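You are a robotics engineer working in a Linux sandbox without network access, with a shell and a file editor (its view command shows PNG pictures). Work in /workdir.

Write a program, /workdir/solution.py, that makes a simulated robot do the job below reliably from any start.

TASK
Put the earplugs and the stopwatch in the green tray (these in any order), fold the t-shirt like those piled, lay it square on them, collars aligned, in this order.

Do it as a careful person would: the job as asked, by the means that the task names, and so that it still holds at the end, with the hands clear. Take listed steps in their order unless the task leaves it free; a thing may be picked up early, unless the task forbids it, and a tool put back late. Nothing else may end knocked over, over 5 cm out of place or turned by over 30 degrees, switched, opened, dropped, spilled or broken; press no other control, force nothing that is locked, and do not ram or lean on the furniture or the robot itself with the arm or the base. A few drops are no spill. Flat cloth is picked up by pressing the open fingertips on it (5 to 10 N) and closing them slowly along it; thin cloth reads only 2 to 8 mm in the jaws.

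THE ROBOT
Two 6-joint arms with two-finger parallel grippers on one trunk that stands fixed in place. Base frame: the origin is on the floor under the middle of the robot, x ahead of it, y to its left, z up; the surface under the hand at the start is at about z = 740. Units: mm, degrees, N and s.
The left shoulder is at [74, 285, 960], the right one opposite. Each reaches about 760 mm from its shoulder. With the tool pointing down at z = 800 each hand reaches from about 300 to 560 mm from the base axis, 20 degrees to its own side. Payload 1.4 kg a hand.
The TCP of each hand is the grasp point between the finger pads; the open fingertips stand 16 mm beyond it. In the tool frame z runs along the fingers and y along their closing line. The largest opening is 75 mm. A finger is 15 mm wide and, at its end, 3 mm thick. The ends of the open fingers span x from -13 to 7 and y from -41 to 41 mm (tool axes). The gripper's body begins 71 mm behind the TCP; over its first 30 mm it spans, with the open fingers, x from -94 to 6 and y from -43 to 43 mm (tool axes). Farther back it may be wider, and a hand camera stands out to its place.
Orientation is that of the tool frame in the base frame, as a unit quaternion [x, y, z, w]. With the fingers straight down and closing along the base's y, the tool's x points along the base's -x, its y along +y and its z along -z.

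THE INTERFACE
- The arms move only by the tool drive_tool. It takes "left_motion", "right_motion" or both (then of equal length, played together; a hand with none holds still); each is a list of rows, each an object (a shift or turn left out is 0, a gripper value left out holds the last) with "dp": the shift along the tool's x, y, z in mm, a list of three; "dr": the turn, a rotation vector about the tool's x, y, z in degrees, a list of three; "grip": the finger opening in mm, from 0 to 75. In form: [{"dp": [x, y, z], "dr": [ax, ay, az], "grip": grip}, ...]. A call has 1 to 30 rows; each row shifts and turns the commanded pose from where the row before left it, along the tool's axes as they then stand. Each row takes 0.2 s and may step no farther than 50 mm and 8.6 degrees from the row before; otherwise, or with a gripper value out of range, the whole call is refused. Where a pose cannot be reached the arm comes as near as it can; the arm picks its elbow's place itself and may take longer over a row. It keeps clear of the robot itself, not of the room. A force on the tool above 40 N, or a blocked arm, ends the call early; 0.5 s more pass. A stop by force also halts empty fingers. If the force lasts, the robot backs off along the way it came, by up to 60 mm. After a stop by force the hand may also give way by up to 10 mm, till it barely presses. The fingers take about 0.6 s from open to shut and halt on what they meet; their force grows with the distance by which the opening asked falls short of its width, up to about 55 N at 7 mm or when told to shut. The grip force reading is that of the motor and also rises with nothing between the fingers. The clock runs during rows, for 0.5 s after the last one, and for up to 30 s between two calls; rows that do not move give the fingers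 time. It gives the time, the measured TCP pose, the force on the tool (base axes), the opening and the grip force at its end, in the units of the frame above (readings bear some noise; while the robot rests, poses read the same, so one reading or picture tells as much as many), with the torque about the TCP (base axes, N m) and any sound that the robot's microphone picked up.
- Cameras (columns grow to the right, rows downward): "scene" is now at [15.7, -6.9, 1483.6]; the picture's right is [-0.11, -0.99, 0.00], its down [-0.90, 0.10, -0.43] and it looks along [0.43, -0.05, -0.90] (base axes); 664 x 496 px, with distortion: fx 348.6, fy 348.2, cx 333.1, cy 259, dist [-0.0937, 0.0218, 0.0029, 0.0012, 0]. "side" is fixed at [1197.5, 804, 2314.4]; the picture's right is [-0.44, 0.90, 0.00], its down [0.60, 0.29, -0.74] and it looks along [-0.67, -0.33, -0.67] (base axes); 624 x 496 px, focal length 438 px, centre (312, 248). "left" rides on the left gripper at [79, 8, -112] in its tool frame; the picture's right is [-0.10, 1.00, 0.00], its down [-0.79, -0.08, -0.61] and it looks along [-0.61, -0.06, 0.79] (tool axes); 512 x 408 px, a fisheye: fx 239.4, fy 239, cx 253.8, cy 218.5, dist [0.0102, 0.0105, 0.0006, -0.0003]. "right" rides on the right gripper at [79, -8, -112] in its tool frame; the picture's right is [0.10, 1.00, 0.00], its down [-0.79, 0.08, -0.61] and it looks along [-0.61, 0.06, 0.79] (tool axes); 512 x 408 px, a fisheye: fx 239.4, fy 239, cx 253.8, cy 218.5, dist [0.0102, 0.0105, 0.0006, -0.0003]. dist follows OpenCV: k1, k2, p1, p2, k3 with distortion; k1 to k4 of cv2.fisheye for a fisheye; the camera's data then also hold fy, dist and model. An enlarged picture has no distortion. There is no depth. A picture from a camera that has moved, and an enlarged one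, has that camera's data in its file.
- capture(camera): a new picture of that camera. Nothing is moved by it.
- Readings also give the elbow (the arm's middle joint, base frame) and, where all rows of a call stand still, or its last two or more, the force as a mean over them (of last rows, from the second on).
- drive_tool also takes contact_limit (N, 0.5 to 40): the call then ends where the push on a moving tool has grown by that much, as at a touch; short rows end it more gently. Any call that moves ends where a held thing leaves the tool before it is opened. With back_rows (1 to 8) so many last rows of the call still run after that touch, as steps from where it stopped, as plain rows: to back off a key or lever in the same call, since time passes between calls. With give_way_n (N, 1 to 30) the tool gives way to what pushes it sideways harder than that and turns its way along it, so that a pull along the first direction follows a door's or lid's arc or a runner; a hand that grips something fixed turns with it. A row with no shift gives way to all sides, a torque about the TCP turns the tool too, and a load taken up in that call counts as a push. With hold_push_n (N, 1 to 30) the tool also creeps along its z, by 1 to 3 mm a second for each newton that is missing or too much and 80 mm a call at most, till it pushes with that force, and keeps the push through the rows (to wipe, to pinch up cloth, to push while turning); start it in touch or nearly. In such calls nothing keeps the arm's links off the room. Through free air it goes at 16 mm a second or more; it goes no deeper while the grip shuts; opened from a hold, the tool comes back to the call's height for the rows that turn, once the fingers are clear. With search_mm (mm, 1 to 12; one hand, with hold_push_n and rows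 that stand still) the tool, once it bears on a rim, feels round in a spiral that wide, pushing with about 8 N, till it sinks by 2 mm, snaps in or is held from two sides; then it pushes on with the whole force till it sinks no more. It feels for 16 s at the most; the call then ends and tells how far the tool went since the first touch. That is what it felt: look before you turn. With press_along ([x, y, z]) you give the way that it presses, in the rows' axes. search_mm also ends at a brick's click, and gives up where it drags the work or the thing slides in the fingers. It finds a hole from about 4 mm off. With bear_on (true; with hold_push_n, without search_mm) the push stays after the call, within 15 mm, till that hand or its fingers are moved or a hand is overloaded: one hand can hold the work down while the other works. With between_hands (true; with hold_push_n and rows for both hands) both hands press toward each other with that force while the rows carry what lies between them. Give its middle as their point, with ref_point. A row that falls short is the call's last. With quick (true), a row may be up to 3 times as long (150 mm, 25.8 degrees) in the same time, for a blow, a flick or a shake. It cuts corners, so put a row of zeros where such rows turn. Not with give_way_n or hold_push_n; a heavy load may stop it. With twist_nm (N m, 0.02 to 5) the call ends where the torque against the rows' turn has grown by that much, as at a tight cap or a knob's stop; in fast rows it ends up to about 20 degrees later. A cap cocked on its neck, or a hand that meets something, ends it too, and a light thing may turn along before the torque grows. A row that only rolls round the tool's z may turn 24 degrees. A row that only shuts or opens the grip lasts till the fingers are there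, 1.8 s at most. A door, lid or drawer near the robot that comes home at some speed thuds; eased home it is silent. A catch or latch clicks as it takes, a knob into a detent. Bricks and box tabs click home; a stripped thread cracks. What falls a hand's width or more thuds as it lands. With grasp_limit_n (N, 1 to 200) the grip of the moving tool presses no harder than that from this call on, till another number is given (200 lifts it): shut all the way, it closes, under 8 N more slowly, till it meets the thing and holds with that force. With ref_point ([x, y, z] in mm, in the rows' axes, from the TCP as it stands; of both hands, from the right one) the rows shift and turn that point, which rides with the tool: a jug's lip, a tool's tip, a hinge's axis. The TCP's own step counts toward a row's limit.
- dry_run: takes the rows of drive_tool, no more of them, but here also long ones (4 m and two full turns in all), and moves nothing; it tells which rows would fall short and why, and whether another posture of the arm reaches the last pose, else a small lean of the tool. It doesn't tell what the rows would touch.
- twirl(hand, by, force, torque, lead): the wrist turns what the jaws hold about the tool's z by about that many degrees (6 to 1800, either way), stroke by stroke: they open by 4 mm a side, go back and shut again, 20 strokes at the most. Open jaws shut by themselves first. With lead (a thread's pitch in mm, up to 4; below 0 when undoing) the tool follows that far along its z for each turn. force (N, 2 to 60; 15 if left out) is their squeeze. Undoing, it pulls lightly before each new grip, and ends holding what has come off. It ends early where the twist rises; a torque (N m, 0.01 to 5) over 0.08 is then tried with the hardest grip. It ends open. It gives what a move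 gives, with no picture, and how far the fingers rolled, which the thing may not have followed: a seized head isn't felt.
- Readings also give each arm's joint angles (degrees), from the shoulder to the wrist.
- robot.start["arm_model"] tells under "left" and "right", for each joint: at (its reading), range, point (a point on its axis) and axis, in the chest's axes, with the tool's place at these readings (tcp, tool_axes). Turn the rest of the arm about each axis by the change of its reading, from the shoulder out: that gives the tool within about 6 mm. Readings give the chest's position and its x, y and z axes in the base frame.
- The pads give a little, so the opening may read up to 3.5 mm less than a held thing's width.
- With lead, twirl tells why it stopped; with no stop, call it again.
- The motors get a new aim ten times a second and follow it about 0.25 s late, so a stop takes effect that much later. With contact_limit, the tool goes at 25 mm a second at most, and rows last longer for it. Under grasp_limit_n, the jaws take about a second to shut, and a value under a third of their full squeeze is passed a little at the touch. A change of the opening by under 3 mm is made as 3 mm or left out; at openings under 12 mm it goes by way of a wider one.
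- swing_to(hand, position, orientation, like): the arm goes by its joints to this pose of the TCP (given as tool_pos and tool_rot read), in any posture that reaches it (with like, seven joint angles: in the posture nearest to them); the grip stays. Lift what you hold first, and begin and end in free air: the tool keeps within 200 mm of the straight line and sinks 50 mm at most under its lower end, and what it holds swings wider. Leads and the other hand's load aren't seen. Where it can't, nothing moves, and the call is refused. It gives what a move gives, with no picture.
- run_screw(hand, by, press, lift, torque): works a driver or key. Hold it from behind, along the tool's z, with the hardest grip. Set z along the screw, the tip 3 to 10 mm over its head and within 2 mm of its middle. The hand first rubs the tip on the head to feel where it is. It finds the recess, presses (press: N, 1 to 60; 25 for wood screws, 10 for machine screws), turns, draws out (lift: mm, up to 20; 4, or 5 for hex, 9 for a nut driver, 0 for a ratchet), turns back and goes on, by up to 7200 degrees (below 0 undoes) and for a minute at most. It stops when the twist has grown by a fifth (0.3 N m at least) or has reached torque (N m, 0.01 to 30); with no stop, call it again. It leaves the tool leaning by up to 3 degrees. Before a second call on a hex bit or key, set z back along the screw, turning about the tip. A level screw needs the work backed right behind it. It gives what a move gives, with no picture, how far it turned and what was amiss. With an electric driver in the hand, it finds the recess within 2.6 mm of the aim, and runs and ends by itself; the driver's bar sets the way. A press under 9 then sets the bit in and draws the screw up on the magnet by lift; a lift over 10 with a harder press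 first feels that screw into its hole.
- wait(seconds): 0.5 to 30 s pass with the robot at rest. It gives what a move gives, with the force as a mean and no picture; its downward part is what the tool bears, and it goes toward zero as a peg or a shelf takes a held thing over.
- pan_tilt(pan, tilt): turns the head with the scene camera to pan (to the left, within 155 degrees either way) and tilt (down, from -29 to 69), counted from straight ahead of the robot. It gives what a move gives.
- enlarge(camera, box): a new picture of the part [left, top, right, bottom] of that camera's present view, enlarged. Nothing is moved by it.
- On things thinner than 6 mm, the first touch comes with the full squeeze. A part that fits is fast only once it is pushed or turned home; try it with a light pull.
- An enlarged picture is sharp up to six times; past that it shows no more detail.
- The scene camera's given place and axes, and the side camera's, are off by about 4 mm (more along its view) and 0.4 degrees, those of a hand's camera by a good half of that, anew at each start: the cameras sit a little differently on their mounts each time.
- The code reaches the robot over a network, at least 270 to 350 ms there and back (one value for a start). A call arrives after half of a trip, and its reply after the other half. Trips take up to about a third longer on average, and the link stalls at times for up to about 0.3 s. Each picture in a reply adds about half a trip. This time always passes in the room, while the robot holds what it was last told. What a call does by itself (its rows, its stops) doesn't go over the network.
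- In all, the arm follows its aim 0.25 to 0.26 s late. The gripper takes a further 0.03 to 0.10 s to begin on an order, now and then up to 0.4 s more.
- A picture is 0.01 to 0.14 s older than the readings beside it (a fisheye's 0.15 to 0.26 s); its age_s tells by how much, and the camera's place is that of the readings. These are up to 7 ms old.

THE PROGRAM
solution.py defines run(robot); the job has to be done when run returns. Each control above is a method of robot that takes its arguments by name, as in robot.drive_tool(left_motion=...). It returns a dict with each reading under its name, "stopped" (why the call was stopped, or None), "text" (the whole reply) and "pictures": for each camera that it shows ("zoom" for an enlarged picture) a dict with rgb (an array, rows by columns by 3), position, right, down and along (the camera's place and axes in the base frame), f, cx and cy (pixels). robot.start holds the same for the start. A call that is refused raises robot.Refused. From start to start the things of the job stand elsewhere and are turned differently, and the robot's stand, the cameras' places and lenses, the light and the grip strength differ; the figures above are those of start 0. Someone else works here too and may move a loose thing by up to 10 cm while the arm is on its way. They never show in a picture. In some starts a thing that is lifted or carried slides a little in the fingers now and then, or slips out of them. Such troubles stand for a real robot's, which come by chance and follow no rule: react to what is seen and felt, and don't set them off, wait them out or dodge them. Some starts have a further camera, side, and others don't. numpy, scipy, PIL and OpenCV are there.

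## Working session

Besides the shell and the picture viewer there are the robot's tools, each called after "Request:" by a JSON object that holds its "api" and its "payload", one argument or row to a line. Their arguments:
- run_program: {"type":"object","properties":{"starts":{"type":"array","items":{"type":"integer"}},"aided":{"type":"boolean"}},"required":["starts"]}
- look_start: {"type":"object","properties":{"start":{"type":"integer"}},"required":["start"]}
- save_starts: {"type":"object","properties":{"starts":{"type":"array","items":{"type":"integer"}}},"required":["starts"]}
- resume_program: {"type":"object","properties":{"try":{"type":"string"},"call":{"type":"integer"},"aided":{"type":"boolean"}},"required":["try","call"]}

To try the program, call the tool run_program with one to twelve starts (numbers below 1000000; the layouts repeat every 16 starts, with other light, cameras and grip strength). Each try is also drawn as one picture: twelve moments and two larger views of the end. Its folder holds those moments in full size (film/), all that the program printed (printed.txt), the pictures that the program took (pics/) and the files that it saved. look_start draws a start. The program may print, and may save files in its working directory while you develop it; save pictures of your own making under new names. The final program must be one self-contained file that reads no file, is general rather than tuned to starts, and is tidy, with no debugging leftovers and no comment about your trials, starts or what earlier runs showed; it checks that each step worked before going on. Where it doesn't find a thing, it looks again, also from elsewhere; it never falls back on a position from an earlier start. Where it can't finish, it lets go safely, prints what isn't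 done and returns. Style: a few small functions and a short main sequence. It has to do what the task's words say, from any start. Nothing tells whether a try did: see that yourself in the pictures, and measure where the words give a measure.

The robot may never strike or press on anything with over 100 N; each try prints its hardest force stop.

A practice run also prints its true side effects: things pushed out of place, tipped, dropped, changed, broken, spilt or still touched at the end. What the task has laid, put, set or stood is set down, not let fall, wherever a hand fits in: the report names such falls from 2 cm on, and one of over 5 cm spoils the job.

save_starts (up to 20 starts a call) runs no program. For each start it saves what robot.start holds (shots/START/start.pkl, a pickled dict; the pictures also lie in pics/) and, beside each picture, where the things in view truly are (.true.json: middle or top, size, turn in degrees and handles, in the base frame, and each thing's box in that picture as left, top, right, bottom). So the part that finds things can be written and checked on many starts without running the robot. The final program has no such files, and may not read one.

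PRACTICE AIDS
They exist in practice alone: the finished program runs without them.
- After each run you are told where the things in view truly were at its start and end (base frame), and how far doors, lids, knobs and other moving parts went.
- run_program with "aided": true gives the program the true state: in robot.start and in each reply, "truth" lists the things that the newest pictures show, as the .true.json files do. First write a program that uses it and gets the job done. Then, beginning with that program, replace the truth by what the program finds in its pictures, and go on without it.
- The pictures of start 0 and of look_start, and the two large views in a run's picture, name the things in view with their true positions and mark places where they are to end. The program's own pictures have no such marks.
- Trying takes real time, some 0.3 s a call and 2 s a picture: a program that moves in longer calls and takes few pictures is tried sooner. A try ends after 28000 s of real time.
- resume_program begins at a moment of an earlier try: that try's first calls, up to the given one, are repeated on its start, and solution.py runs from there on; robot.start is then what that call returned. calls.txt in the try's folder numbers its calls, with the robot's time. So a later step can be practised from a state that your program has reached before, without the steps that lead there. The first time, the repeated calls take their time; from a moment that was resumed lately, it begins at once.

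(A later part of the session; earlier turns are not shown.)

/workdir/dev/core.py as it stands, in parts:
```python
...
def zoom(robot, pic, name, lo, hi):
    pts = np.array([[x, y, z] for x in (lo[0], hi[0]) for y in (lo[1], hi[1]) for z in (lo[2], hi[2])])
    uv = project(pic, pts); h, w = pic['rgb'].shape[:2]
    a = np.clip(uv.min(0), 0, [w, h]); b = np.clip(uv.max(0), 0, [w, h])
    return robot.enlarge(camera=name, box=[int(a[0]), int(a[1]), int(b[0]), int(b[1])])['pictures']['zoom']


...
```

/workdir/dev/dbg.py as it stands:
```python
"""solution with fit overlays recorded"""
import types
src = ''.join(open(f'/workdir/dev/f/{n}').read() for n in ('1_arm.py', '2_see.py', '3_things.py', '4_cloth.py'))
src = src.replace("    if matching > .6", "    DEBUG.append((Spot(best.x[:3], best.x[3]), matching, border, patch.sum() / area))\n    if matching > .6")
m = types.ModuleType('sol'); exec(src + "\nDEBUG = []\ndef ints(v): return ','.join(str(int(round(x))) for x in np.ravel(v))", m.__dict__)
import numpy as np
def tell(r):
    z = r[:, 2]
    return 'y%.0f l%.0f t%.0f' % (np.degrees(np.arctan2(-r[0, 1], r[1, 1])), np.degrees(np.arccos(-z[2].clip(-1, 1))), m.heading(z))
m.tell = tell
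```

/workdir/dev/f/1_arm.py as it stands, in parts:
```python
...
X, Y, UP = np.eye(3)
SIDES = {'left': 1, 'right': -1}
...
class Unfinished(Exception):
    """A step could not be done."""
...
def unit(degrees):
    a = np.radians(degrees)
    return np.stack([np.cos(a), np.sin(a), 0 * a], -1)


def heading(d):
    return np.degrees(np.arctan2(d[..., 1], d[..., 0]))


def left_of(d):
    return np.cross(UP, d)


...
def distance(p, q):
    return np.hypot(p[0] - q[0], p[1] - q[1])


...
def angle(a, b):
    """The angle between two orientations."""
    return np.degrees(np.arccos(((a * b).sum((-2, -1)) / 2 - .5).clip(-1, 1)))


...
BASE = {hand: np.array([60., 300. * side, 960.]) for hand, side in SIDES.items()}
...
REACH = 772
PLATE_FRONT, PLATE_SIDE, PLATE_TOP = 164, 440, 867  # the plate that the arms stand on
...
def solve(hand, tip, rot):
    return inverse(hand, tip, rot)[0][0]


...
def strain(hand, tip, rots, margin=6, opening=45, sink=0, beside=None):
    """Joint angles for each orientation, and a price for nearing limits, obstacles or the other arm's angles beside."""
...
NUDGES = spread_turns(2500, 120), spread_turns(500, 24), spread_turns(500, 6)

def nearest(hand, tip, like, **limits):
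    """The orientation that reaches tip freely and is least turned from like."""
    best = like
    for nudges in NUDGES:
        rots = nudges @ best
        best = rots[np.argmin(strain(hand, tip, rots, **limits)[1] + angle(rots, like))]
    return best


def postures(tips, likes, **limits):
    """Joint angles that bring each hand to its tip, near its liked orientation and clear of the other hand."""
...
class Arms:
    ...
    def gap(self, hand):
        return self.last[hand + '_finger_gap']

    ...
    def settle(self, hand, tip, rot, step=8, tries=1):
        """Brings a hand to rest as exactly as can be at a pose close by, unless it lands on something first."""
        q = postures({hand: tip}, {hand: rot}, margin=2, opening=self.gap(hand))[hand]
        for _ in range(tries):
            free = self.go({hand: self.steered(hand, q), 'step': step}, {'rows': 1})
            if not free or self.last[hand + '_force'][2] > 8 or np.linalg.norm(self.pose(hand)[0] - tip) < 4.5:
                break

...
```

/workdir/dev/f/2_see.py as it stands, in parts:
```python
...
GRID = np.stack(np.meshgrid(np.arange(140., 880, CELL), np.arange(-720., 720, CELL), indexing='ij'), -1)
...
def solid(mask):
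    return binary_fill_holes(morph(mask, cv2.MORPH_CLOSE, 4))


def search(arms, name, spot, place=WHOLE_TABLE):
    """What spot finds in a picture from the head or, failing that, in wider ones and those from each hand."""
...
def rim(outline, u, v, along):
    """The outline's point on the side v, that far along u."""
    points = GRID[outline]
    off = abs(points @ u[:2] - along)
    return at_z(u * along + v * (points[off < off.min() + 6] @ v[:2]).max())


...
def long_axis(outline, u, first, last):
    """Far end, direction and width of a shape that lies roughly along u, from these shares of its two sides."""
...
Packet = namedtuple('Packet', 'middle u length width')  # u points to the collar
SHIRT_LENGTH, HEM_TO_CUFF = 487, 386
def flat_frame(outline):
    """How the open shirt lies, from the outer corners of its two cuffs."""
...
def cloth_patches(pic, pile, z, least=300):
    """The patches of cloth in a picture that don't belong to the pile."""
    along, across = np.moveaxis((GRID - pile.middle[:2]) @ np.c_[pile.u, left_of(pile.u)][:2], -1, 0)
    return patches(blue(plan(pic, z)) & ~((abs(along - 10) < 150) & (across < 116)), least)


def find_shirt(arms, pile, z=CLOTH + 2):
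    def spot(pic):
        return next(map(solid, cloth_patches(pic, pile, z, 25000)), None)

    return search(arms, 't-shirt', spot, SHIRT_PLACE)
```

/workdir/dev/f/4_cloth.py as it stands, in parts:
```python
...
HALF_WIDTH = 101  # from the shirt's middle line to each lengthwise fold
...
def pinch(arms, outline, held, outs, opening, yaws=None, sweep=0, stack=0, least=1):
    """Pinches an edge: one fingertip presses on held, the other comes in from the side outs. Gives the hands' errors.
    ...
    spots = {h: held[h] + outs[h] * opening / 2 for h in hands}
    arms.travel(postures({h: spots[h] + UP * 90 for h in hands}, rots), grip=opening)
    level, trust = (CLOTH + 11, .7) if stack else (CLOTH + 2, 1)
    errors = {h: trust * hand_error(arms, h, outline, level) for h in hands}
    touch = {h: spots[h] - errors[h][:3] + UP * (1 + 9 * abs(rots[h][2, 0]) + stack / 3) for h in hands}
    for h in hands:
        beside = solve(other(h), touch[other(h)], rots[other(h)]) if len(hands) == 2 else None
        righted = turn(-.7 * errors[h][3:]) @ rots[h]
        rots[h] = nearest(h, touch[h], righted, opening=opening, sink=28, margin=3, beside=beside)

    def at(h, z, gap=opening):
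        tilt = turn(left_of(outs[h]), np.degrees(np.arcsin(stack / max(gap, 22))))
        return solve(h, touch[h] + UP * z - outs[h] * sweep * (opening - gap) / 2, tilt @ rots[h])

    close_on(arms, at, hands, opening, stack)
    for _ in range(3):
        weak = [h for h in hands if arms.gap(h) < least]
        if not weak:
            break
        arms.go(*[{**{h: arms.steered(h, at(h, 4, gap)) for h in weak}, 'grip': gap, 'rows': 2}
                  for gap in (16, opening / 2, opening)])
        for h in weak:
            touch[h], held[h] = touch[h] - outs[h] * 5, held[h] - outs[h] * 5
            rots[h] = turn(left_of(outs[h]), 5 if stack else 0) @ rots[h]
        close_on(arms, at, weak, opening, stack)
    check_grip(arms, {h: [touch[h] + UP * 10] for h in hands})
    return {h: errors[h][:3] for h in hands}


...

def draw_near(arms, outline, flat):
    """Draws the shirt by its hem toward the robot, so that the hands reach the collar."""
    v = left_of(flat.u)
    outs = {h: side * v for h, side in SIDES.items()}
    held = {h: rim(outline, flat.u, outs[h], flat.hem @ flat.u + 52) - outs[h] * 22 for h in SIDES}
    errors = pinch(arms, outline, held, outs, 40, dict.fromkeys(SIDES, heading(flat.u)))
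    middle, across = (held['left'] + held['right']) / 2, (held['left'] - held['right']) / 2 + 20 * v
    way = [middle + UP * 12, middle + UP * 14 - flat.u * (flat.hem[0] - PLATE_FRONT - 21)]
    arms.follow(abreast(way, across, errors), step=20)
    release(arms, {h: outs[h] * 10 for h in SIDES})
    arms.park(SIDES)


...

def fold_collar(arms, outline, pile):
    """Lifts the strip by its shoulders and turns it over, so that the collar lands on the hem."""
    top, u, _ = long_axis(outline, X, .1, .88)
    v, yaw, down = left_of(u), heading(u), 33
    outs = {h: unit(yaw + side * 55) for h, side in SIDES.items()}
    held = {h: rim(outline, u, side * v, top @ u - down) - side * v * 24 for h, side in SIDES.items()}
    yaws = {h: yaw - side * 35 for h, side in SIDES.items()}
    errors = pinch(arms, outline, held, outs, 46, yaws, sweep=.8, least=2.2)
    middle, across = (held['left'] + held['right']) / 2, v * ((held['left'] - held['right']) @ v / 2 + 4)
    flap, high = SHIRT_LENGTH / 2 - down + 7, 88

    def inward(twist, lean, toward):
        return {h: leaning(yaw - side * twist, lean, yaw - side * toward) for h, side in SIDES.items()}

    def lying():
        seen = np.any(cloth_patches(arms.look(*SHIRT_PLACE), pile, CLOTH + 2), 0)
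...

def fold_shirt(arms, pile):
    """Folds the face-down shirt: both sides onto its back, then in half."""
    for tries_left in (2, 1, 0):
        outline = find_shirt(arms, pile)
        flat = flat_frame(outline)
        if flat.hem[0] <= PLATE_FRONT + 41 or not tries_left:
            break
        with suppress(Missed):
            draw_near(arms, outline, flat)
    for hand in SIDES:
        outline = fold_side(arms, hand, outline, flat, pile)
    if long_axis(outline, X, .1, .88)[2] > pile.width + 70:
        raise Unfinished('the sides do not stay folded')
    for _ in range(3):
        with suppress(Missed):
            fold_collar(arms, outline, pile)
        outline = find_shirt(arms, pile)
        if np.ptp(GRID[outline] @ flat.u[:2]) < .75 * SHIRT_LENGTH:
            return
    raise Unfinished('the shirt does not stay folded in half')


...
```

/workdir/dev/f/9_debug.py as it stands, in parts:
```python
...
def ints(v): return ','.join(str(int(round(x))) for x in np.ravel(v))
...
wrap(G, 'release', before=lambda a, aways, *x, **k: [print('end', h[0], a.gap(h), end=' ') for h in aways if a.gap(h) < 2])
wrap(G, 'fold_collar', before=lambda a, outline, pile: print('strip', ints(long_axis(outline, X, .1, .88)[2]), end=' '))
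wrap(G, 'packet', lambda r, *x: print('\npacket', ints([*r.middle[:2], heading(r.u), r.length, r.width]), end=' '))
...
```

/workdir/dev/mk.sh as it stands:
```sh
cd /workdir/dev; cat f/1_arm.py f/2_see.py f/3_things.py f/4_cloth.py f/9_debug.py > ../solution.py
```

```bash
cd /workdir/dev; cat > tops.py <<'E'
import sys, glob, json, re, numpy as np, cv2
from multiprocessing import Pool
from dbg import m
def load(f):
    p = json.load(open(f[:-4] + '.json')); p = {k: np.array(v) if isinstance(v, list) else v for k, v in p.items()}
    p['rgb'] = cv2.imread(f)[..., ::-1].copy(); return p
def one(d):
    t = re.search(r'pile (\S+)', open(d + '/printed.txt').read())[1].split(',')
    pile = m.Packet(np.array([float(t[0]), float(t[1]), 783]), m.unit(float(t[2])), 243, 203); out = []
    for f in sorted(glob.glob(d + '/pics/*zoom.png')):
        p = load(f)
        if not 560 < p['f'] < 620 or abs(p['right'][0]) > .05: continue
        c = m.cloth_patches(p, pile, 744, 25000)
        if not c: continue
        o = m.solid(c[0]); P = m.GRID[o]
        if np.ptp(P[:, 0]) < 400: continue
        if np.ptp(P[:, 1]) > 520:
            fl = m.flat_frame(o); out = ['flat hem %s yaw %.0f top %.0f' % (m.ints(fl.hem[:2]), m.heading(fl.u), P[:, 0].max())]
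        elif np.ptp(P[:, 1]) < 260:
            top, u, w = m.long_axis(o, m.X, .1, .88); v = m.left_of(u)
            out.append('strip top %s near %.0f yaw %.0f far %s' % (m.ints(top[:2]), P[:, 0].min(), m.heading(u), m.ints([m.distance(top + s * 95 * v, m.BASE[h]) for h, s in m.SIDES.items()])))
        else: out.append('half %.0f' % P[:, 0].max())
    return d[-11:] + ' ' + ' | '.join(out)
if __name__ == '__main__':
    for r in Pool().map(one, [d for run in sys.argv[1:] for d in sorted(glob.glob(f'/workdir/runs/{run}_start*'))]): print(r)
E
python tops.py 023 025; grep -l near /workdir/runs/0[12]*/printed.txt | tr '\n' ' '
```

```text
023_start48 flat hem 176,-85 yaw 2 top 682 | half 688 | strip top 684,-81 near 200 yaw -0 far 687,637 | strip top 884,-86 near 324 yaw 3 far 869,838
023_start49 flat hem 176,74 yaw 2 top 680 | half 677 | strip top 681,101 near 197 yaw 2 far 625,695 | strip top 878,98 near 300 yaw -2 far 828,870
023_start50 flat hem 167,-79 yaw 2 top 670 | half 674 | strip top 669,-78 near 191 yaw -2 far 675,618 | strip top 852,-89 near 304 yaw 1 far 844,802
023_start51 flat hem 173,73 yaw 2 top 678 | half 677 | half 677 | strip top 674,97 near 191 yaw 3 far 618,689 | strip top 880,90 near 293 yaw -0 far 828,871
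023_start52 flat hem 181,-34 yaw 2 top 688 | half 686 | strip top 690,-7 near 197 yaw 3 far 661,665 | strip top 881,-13 near 328 yaw 2 far 847,846
023_start53 flat hem 180,-28 yaw 2 top 688 | half 688 | strip top 687,-21 near 200 yaw 1 far 665,655 | strip top 881,-21 near 323 yaw 1 far 850,843
023_start54 flat hem 170,63 yaw 2 top 676 | half 676 | strip top 678,93 near 190 yaw 3 far 624,691 | strip top 880,101 near 305 yaw 0 far 826,876
023_start55 flat hem 172,-29 yaw 2 top 676
023_start56 flat hem 177,71 yaw 2 top 683 | half 686 | strip top 700,100 near 203 yaw 3 far 643,714 | strip top 881,98 near 340 yaw 1 far 827,876
023_start57 flat hem 180,74 yaw 2 top 684
023_start58 flat hem 186,68 yaw 2 top 690 | half 690 | strip top 693,99 near 203 yaw 2 far 638,705 | strip top 880,102 near 293 yaw 1 far 826,877
023_start59 flat hem 177,79 yaw -0 top 683 | half 683 | strip top 690,91 near 202 yaw 1 far 638,698 | strip top 871,90 near 322 yaw -1 far 820,862
025_start54 flat hem 170,63 yaw 2 top 674 | half 677 | strip top 678,99 near 188 yaw 3 far 622,693 | strip top 757,97 near 222 yaw 2 far 703,762
025_start55 flat hem 172,-30 yaw 2 top 676 | half 677 | half 686 | strip top 686,2 near 197 yaw 3 far 654,663 | strip top 872,14 near 302 yaw 5 far 826,848
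025_start57 flat hem 180,74 yaw 2 top 686 | half 688 | strip top 689,93 near 198 yaw 1 far 637,698 | strip top 881,103 near 338 yaw -2 far 830,874
025_start60 flat hem 175,-23 yaw 2 top 682 | half 680 | strip top 681,3 near 196 yaw 2 far 649,659 | strip top 879,-11 near 335 yaw -1 far 849,840
025_start61 flat hem 171,-79 yaw 2 top 674
025_start62 flat hem 176,-64 yaw 2 top 683 | half 696 | strip top 694,-58 near 204 yaw -0 far 686,650 | strip top 885,-63 near 311 yaw 3 far 862,842
025_start63 flat hem 173,74 yaw 2 top 678 | half 680 | strip top 683,89 near 197 yaw 2 far 631,691 | strip top 881,91 near 311 yaw 1 far 827,873
025_start64 flat hem 174,-67 yaw 2 top 678 | half 686 | strip top 685,-47 near 198 yaw 2 far 671,648 | strip top 881,-55 near 316 yaw 1 far 859,837
025_start65 flat hem 184,64 yaw 2 top 690 | half 692 | half 692 | strip top 694,102 near 197 yaw 4 far 636,710 | strip top 731,108 near 242 yaw 7 far 667,751 | strip top 806,163 near 308 yaw 9 far 731,846 | strip top 809,161 near 312 yaw 9 far 736,847
025_start67 flat hem 175,68 yaw 2 top 678 | half 680 | half 680 | strip top 679,95 near 197 yaw 3 far 625,692 | strip top 880,84 near 296 yaw 0 far 828,869
025_start70 flat hem 190,71 yaw 2 top 698 | half 698 | strip top 702,110 near 203 yaw 4 far 643,720 | strip top 723,114 near 228 yaw 5 far 660,744 | strip top 886,139 near 320 yaw 5 far 820,903
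025_start72 flat hem 177,67 yaw 2 top 682 | half 686 | strip top 689,79 near 206 yaw 0 far 641,691 | strip top 880,76 near 317 yaw 0 far 830,867
/workdir/runs/011_start5/printed.txt /workdir/runs/015_start4/printed.txt /workdir/runs/015_start7/printed.txt /workdir/runs/016_start5/printed.txt /workdir/runs/021_start37/printed.txt /workdir/runs/021_start43/printed.txt /workdir/runs/023_start53/printed.txt /workdir/runs/023_start59/printed.txt 
```

```bash
cd /workdir/dev; cp -r f f_025; python - <<'E'
import re
def sub(path, old, new):
    s = open(path).read(); assert s.count(old) == 1, (path, old, s.count(old)); open(path, 'w').write(s.replace(old, new))
a, c = 'f/1_arm.py', 'f/4_cloth.py'
sub(a, '''def nearest(hand, tip, like, **limits):
    """The orientation that reaches tip freely and is least turned from like."""
    best = like
    for nudges in NUDGES:
        rots = nudges @ best
        best = rots[np.argmin(strain(hand, tip, rots, **limits)[1] + angle(rots, like))]
    return best
''', '''def nearest(hand, tip, like, level=False, **limits):
    """The orientation that reaches tip freely and is least turned from like; with level, its jaws slope the same."""
    best = like
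    for nudges in NUDGES:
        rots = nudges @ best
        slope = level * 600 * abs(rots[:, 2, 1] - like[2, 1])
        best = rots[np.argmin(strain(hand, tip, rots, **limits)[1] + angle(rots, like) + slope)]
    return best
''')
sub(a, "q = postures({hand: tip}, {hand: rot}, margin=2, opening=self.gap(hand))[hand]",
       "q = solve(hand, tip, nearest(hand, tip, rot, level=True, margin=2, opening=self.gap(hand)))")
sub(c, "nearest(h, touch[h], righted, opening=opening, sink=28, margin=3, beside=beside)",
       "nearest(h, touch[h], righted, level=True, opening=opening, sink=28, margin=3, beside=beside)")
sub(c, '''    for _ in range(3):
        weak =''', '''    for deeper in (5, 5, 5) if stack else (9, 7):
        weak =''')
sub(c, "touch[h], held[h] = touch[h] - outs[h] * 5, held[h] - outs[h] * 5", "touch[h], held[h] = touch[h] - outs[h] * deeper, held[h] - outs[h] * deeper")
sub(c, "sweep=.8, least=2.2)", "sweep=.8, least=1.6)")
sub(c, '''def draw_near(arms, outline, flat):
    """Draws the shirt by its hem toward the robot, so that the hands reach the collar."""
    v = left_of(flat.u)
    outs = {h: side * v for h, side in SIDES.items()}
    held = {h: rim(outline, flat.u, outs[h], flat.hem @ flat.u + 52) - outs[h] * 22 for h in SIDES}
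    errors = pinch(arms, outline, held, outs, 40, dict.fromkeys(SIDES, heading(flat.u)))
    middle, across = (held['left'] + held['right']) / 2, (held['left'] - held['right']) / 2 + 20 * v
    way = [middle + UP * 12, middle + UP * 14 - flat.u * (flat.hem[0] - PLATE_FRONT - 21)]
''', '''def draw_near(arms, outline, hem, u, sweep=0):
    """Draws the shirt by its hem toward the robot, so that the hands reach the collar."""
    v = left_of(u)
    outs = {h: side * v for h, side in SIDES.items()}
    held = {h: rim(outline, u, outs[h], hem @ u + 52) - outs[h] * 22 for h in SIDES}
    errors = pinch(arms, outline, held, outs, 40, dict.fromkeys(SIDES, heading(u)), sweep)
    middle, across = (held['left'] + held['right']) / 2, (held['left'] - held['right']) / 2 + 20 * (1 - sweep) * v
    way = [middle + UP * 12, middle + UP * 14 - u * (hem[0] - PLATE_FRONT - 21)]
''')
sub(c, '''def fold_collar(arms, outline, pile):
    """Lifts the strip by its shoulders and turns it over, so that the collar lands on the hem."""
    top, u, _ = long_axis(outline, X, .1, .88)
''', '''def fold_collar(arms, outline, top, u, pile):
    """Lifts the strip by its shoulders and turns it over, so that the collar lands on the hem."""
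''')
sub(c, '''def fold_shirt(arms, pile):''', '''def fold_in_half(arms, outline, pile):
    """Folds the strip in half, after drawing it nearer if a shoulder lies at the end of a hand's reach."""
    for _ in range(5):
        top, u, _ = long_axis(outline, X, .1, .88)
        far = max(distance(top + side * HALF_WIDTH * left_of(u), BASE[h]) for h, side in SIDES.items())
        hem = top - u * SHIRT_LENGTH
        with suppress(Missed):
            if far > REACH - 74 and hem[0] > PLATE_FRONT + 33:
                draw_near(arms, outline, hem, u, sweep=.8)
            else:
                fold_collar(arms, outline, top, u, pile)
        outline = find_shirt(arms, pile)
        if np.ptp(GRID[outline] @ u[:2]) < .75 * SHIRT_LENGTH:
            return
    raise Unfinished('the shirt does not stay folded in half')


def fold_shirt(arms, pile):''')
sub(c, "draw_near(arms, outline, flat)", "draw_near(arms, outline, flat.hem, flat.u)")
sub(c, '''    for _ in range(3):
        with suppress(Missed):
            fold_collar(arms, outline, pile)
        outline = find_shirt(arms, pile)
        if np.ptp(GRID[outline] @ flat.u[:2]) < .75 * SHIRT_LENGTH:
            return
    raise Unfinished('the shirt does not stay folded in half')


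# ---''', '''    fold_in_half(arms, outline, pile)


# ---''')
d = 'f/9_debug.py'
sub(d, "before=lambda a, outline, pile: print('strip', ints(long_axis(outline, X, .1, .88)[2]), end=' ')", "before=lambda a, outline, top, *x: print('strip', ints([*top[:2], long_axis(outline, X, .1, .88)[2]]), end=' ')")
open(d, 'a').write('''

TRUTH = []
def noted(r, a, *x):
    pass
class Spy:
    def __init__(self, robot): self.r, self.start = robot, robot.start; self.note('start', robot.start)
    def note(self, name, r):
        if isinstance(r, dict) and r.get('truth') and (name in ('start', 'enlarge', 'capture')):
            TRUTH.append(dict(name=name, tag=[f.name for f in traceback.extract_stack() if f.name in G][1:], t=r.get('time_s'), truth=r['truth']))
            json.dump(TRUTH, open('truth.json', 'w'), default=lambda o: np.asarray(o).tolist())
    def __getattr__(self, name):
        def call(**k):
            r = getattr(self.r, name)(**k); self.note(name, r); return r
        return call
_run2 = run
def run(robot):
    _run2(Spy(robot))
''')
E
sh mk.sh; python fake8.py 10 7 2>&1 | tail -12 | cut -c1-400; cat resume_lay.py; grep -n "" /workdir/runs/025_start70/calls.txt | sed -n 118,135p;  grep -n "" /workdir/runs/025_start61/calls.txt | sed -n 50,70p
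```

```text
T 309 cpu 33 apart 41 {'jar': array([-40.,   1.,   0.]), 'sw': array([34., -3.,  0.])}

== 7
pile 306,-374,10,200 see 0,0,0 see 1,0,-1 | r earp 561,-399 0,24>0,24 gap 48 off 0,0,0 put 274,209,740 off -3,-6,-16 F 0
[drop -15 tilt 1] see 0,0,0 see 0,0,0 | l earp 271,201 0,0>-12,0 gap 48 off 0,0,0 put 466,371,740 off -1,-1,-12 F 0
[drop -11 tilt 0] see -1,0,1/-0 see 1,0,-1/1 | r stop 697,-322 4,44>0,44 gap 48 off 0,0,0 put 274,209,740 off -4,-9,-19 F 0
[drop -18 tilt 2] see 0,0,0/65 see 0,0,0/65 | l stop 271,200 -88,8>-8,8 gap 48 off 0,0,0 put 542,370,740 off -3,0,-13 F 0
[drop -13 tilt 1] sleeve 4 sleeve 4 strip 683,-12,205 collar 4 4 
packet 414,-51,179,233,211 _round 4 
packet 335,-11,-12,232,210 pile 306,-374,10,200 [l4 r4] [l4 r4] [l4 r4] [l4 r4]  4 4 0,0,1 0,-1,1 
packet 305,-384,11,229,199 
T 307 cpu 37 apart 36 {'jar': array([-41.,   0.,   0.]), 'sw': array([34.,  0.,  0.])}

def _lay(arms, pile):
    find(arms, TRAY); lay_on_pile(arms, pile)
STEPS = (('lay', _lay),)
def _cv(self):
    self.aim = {hand: solve(hand, *PARK[hand]) for hand in SIDES}; self.view = self.capture('scene')
Arms.clear_view = _cv
118:118 227.7 s drive_tool
119:119 230.2 s drive_tool
120:120 234.5 s drive_tool
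121:121 237.1 s drive_tool
122:122 243.9 s drive_tool
123:123 244.3 s enlarge
124:124 251.5 s drive_tool
125:125 251.8 s capture
126:126 252.3 s capture
127:127 254.9 s drive_tool
128:128 256.1 s drive_tool
129:129 258.4 s drive_tool
130:130 261.1 s drive_tool
131:131 263.2 s drive_tool
132:132 264.8 s drive_tool
133:133 266.4 s drive_tool
134:134 268.6 s drive_tool
135:135 271.3 s drive_tool
50:50 92.0 s drive_tool
51:51 94.0 s drive_tool
52:52 96.3 s drive_tool
53:53 98.7 s drive_tool
54:54 101.1 s drive_tool
55:55 104.4 s drive_tool
56:56 104.7 s enlarge
57:57 105.7 s enlarge
58:58 106.6 s enlarge
59:59 107.6 s enlarge
60:60 108.5 s enlarge
61:61 109.3 s enlarge
62:62 110.3 s enlarge
63:63 111.5 s enlarge
64:64 112.5 s enlarge
65:65 117.3 s drive_tool
66:66 117.7 s capture
67:67 120.2 s drive_tool
68:68 120.6 s capture
69:69 123.0 s drive_tool
70:70 125.1 s drive_tool
```

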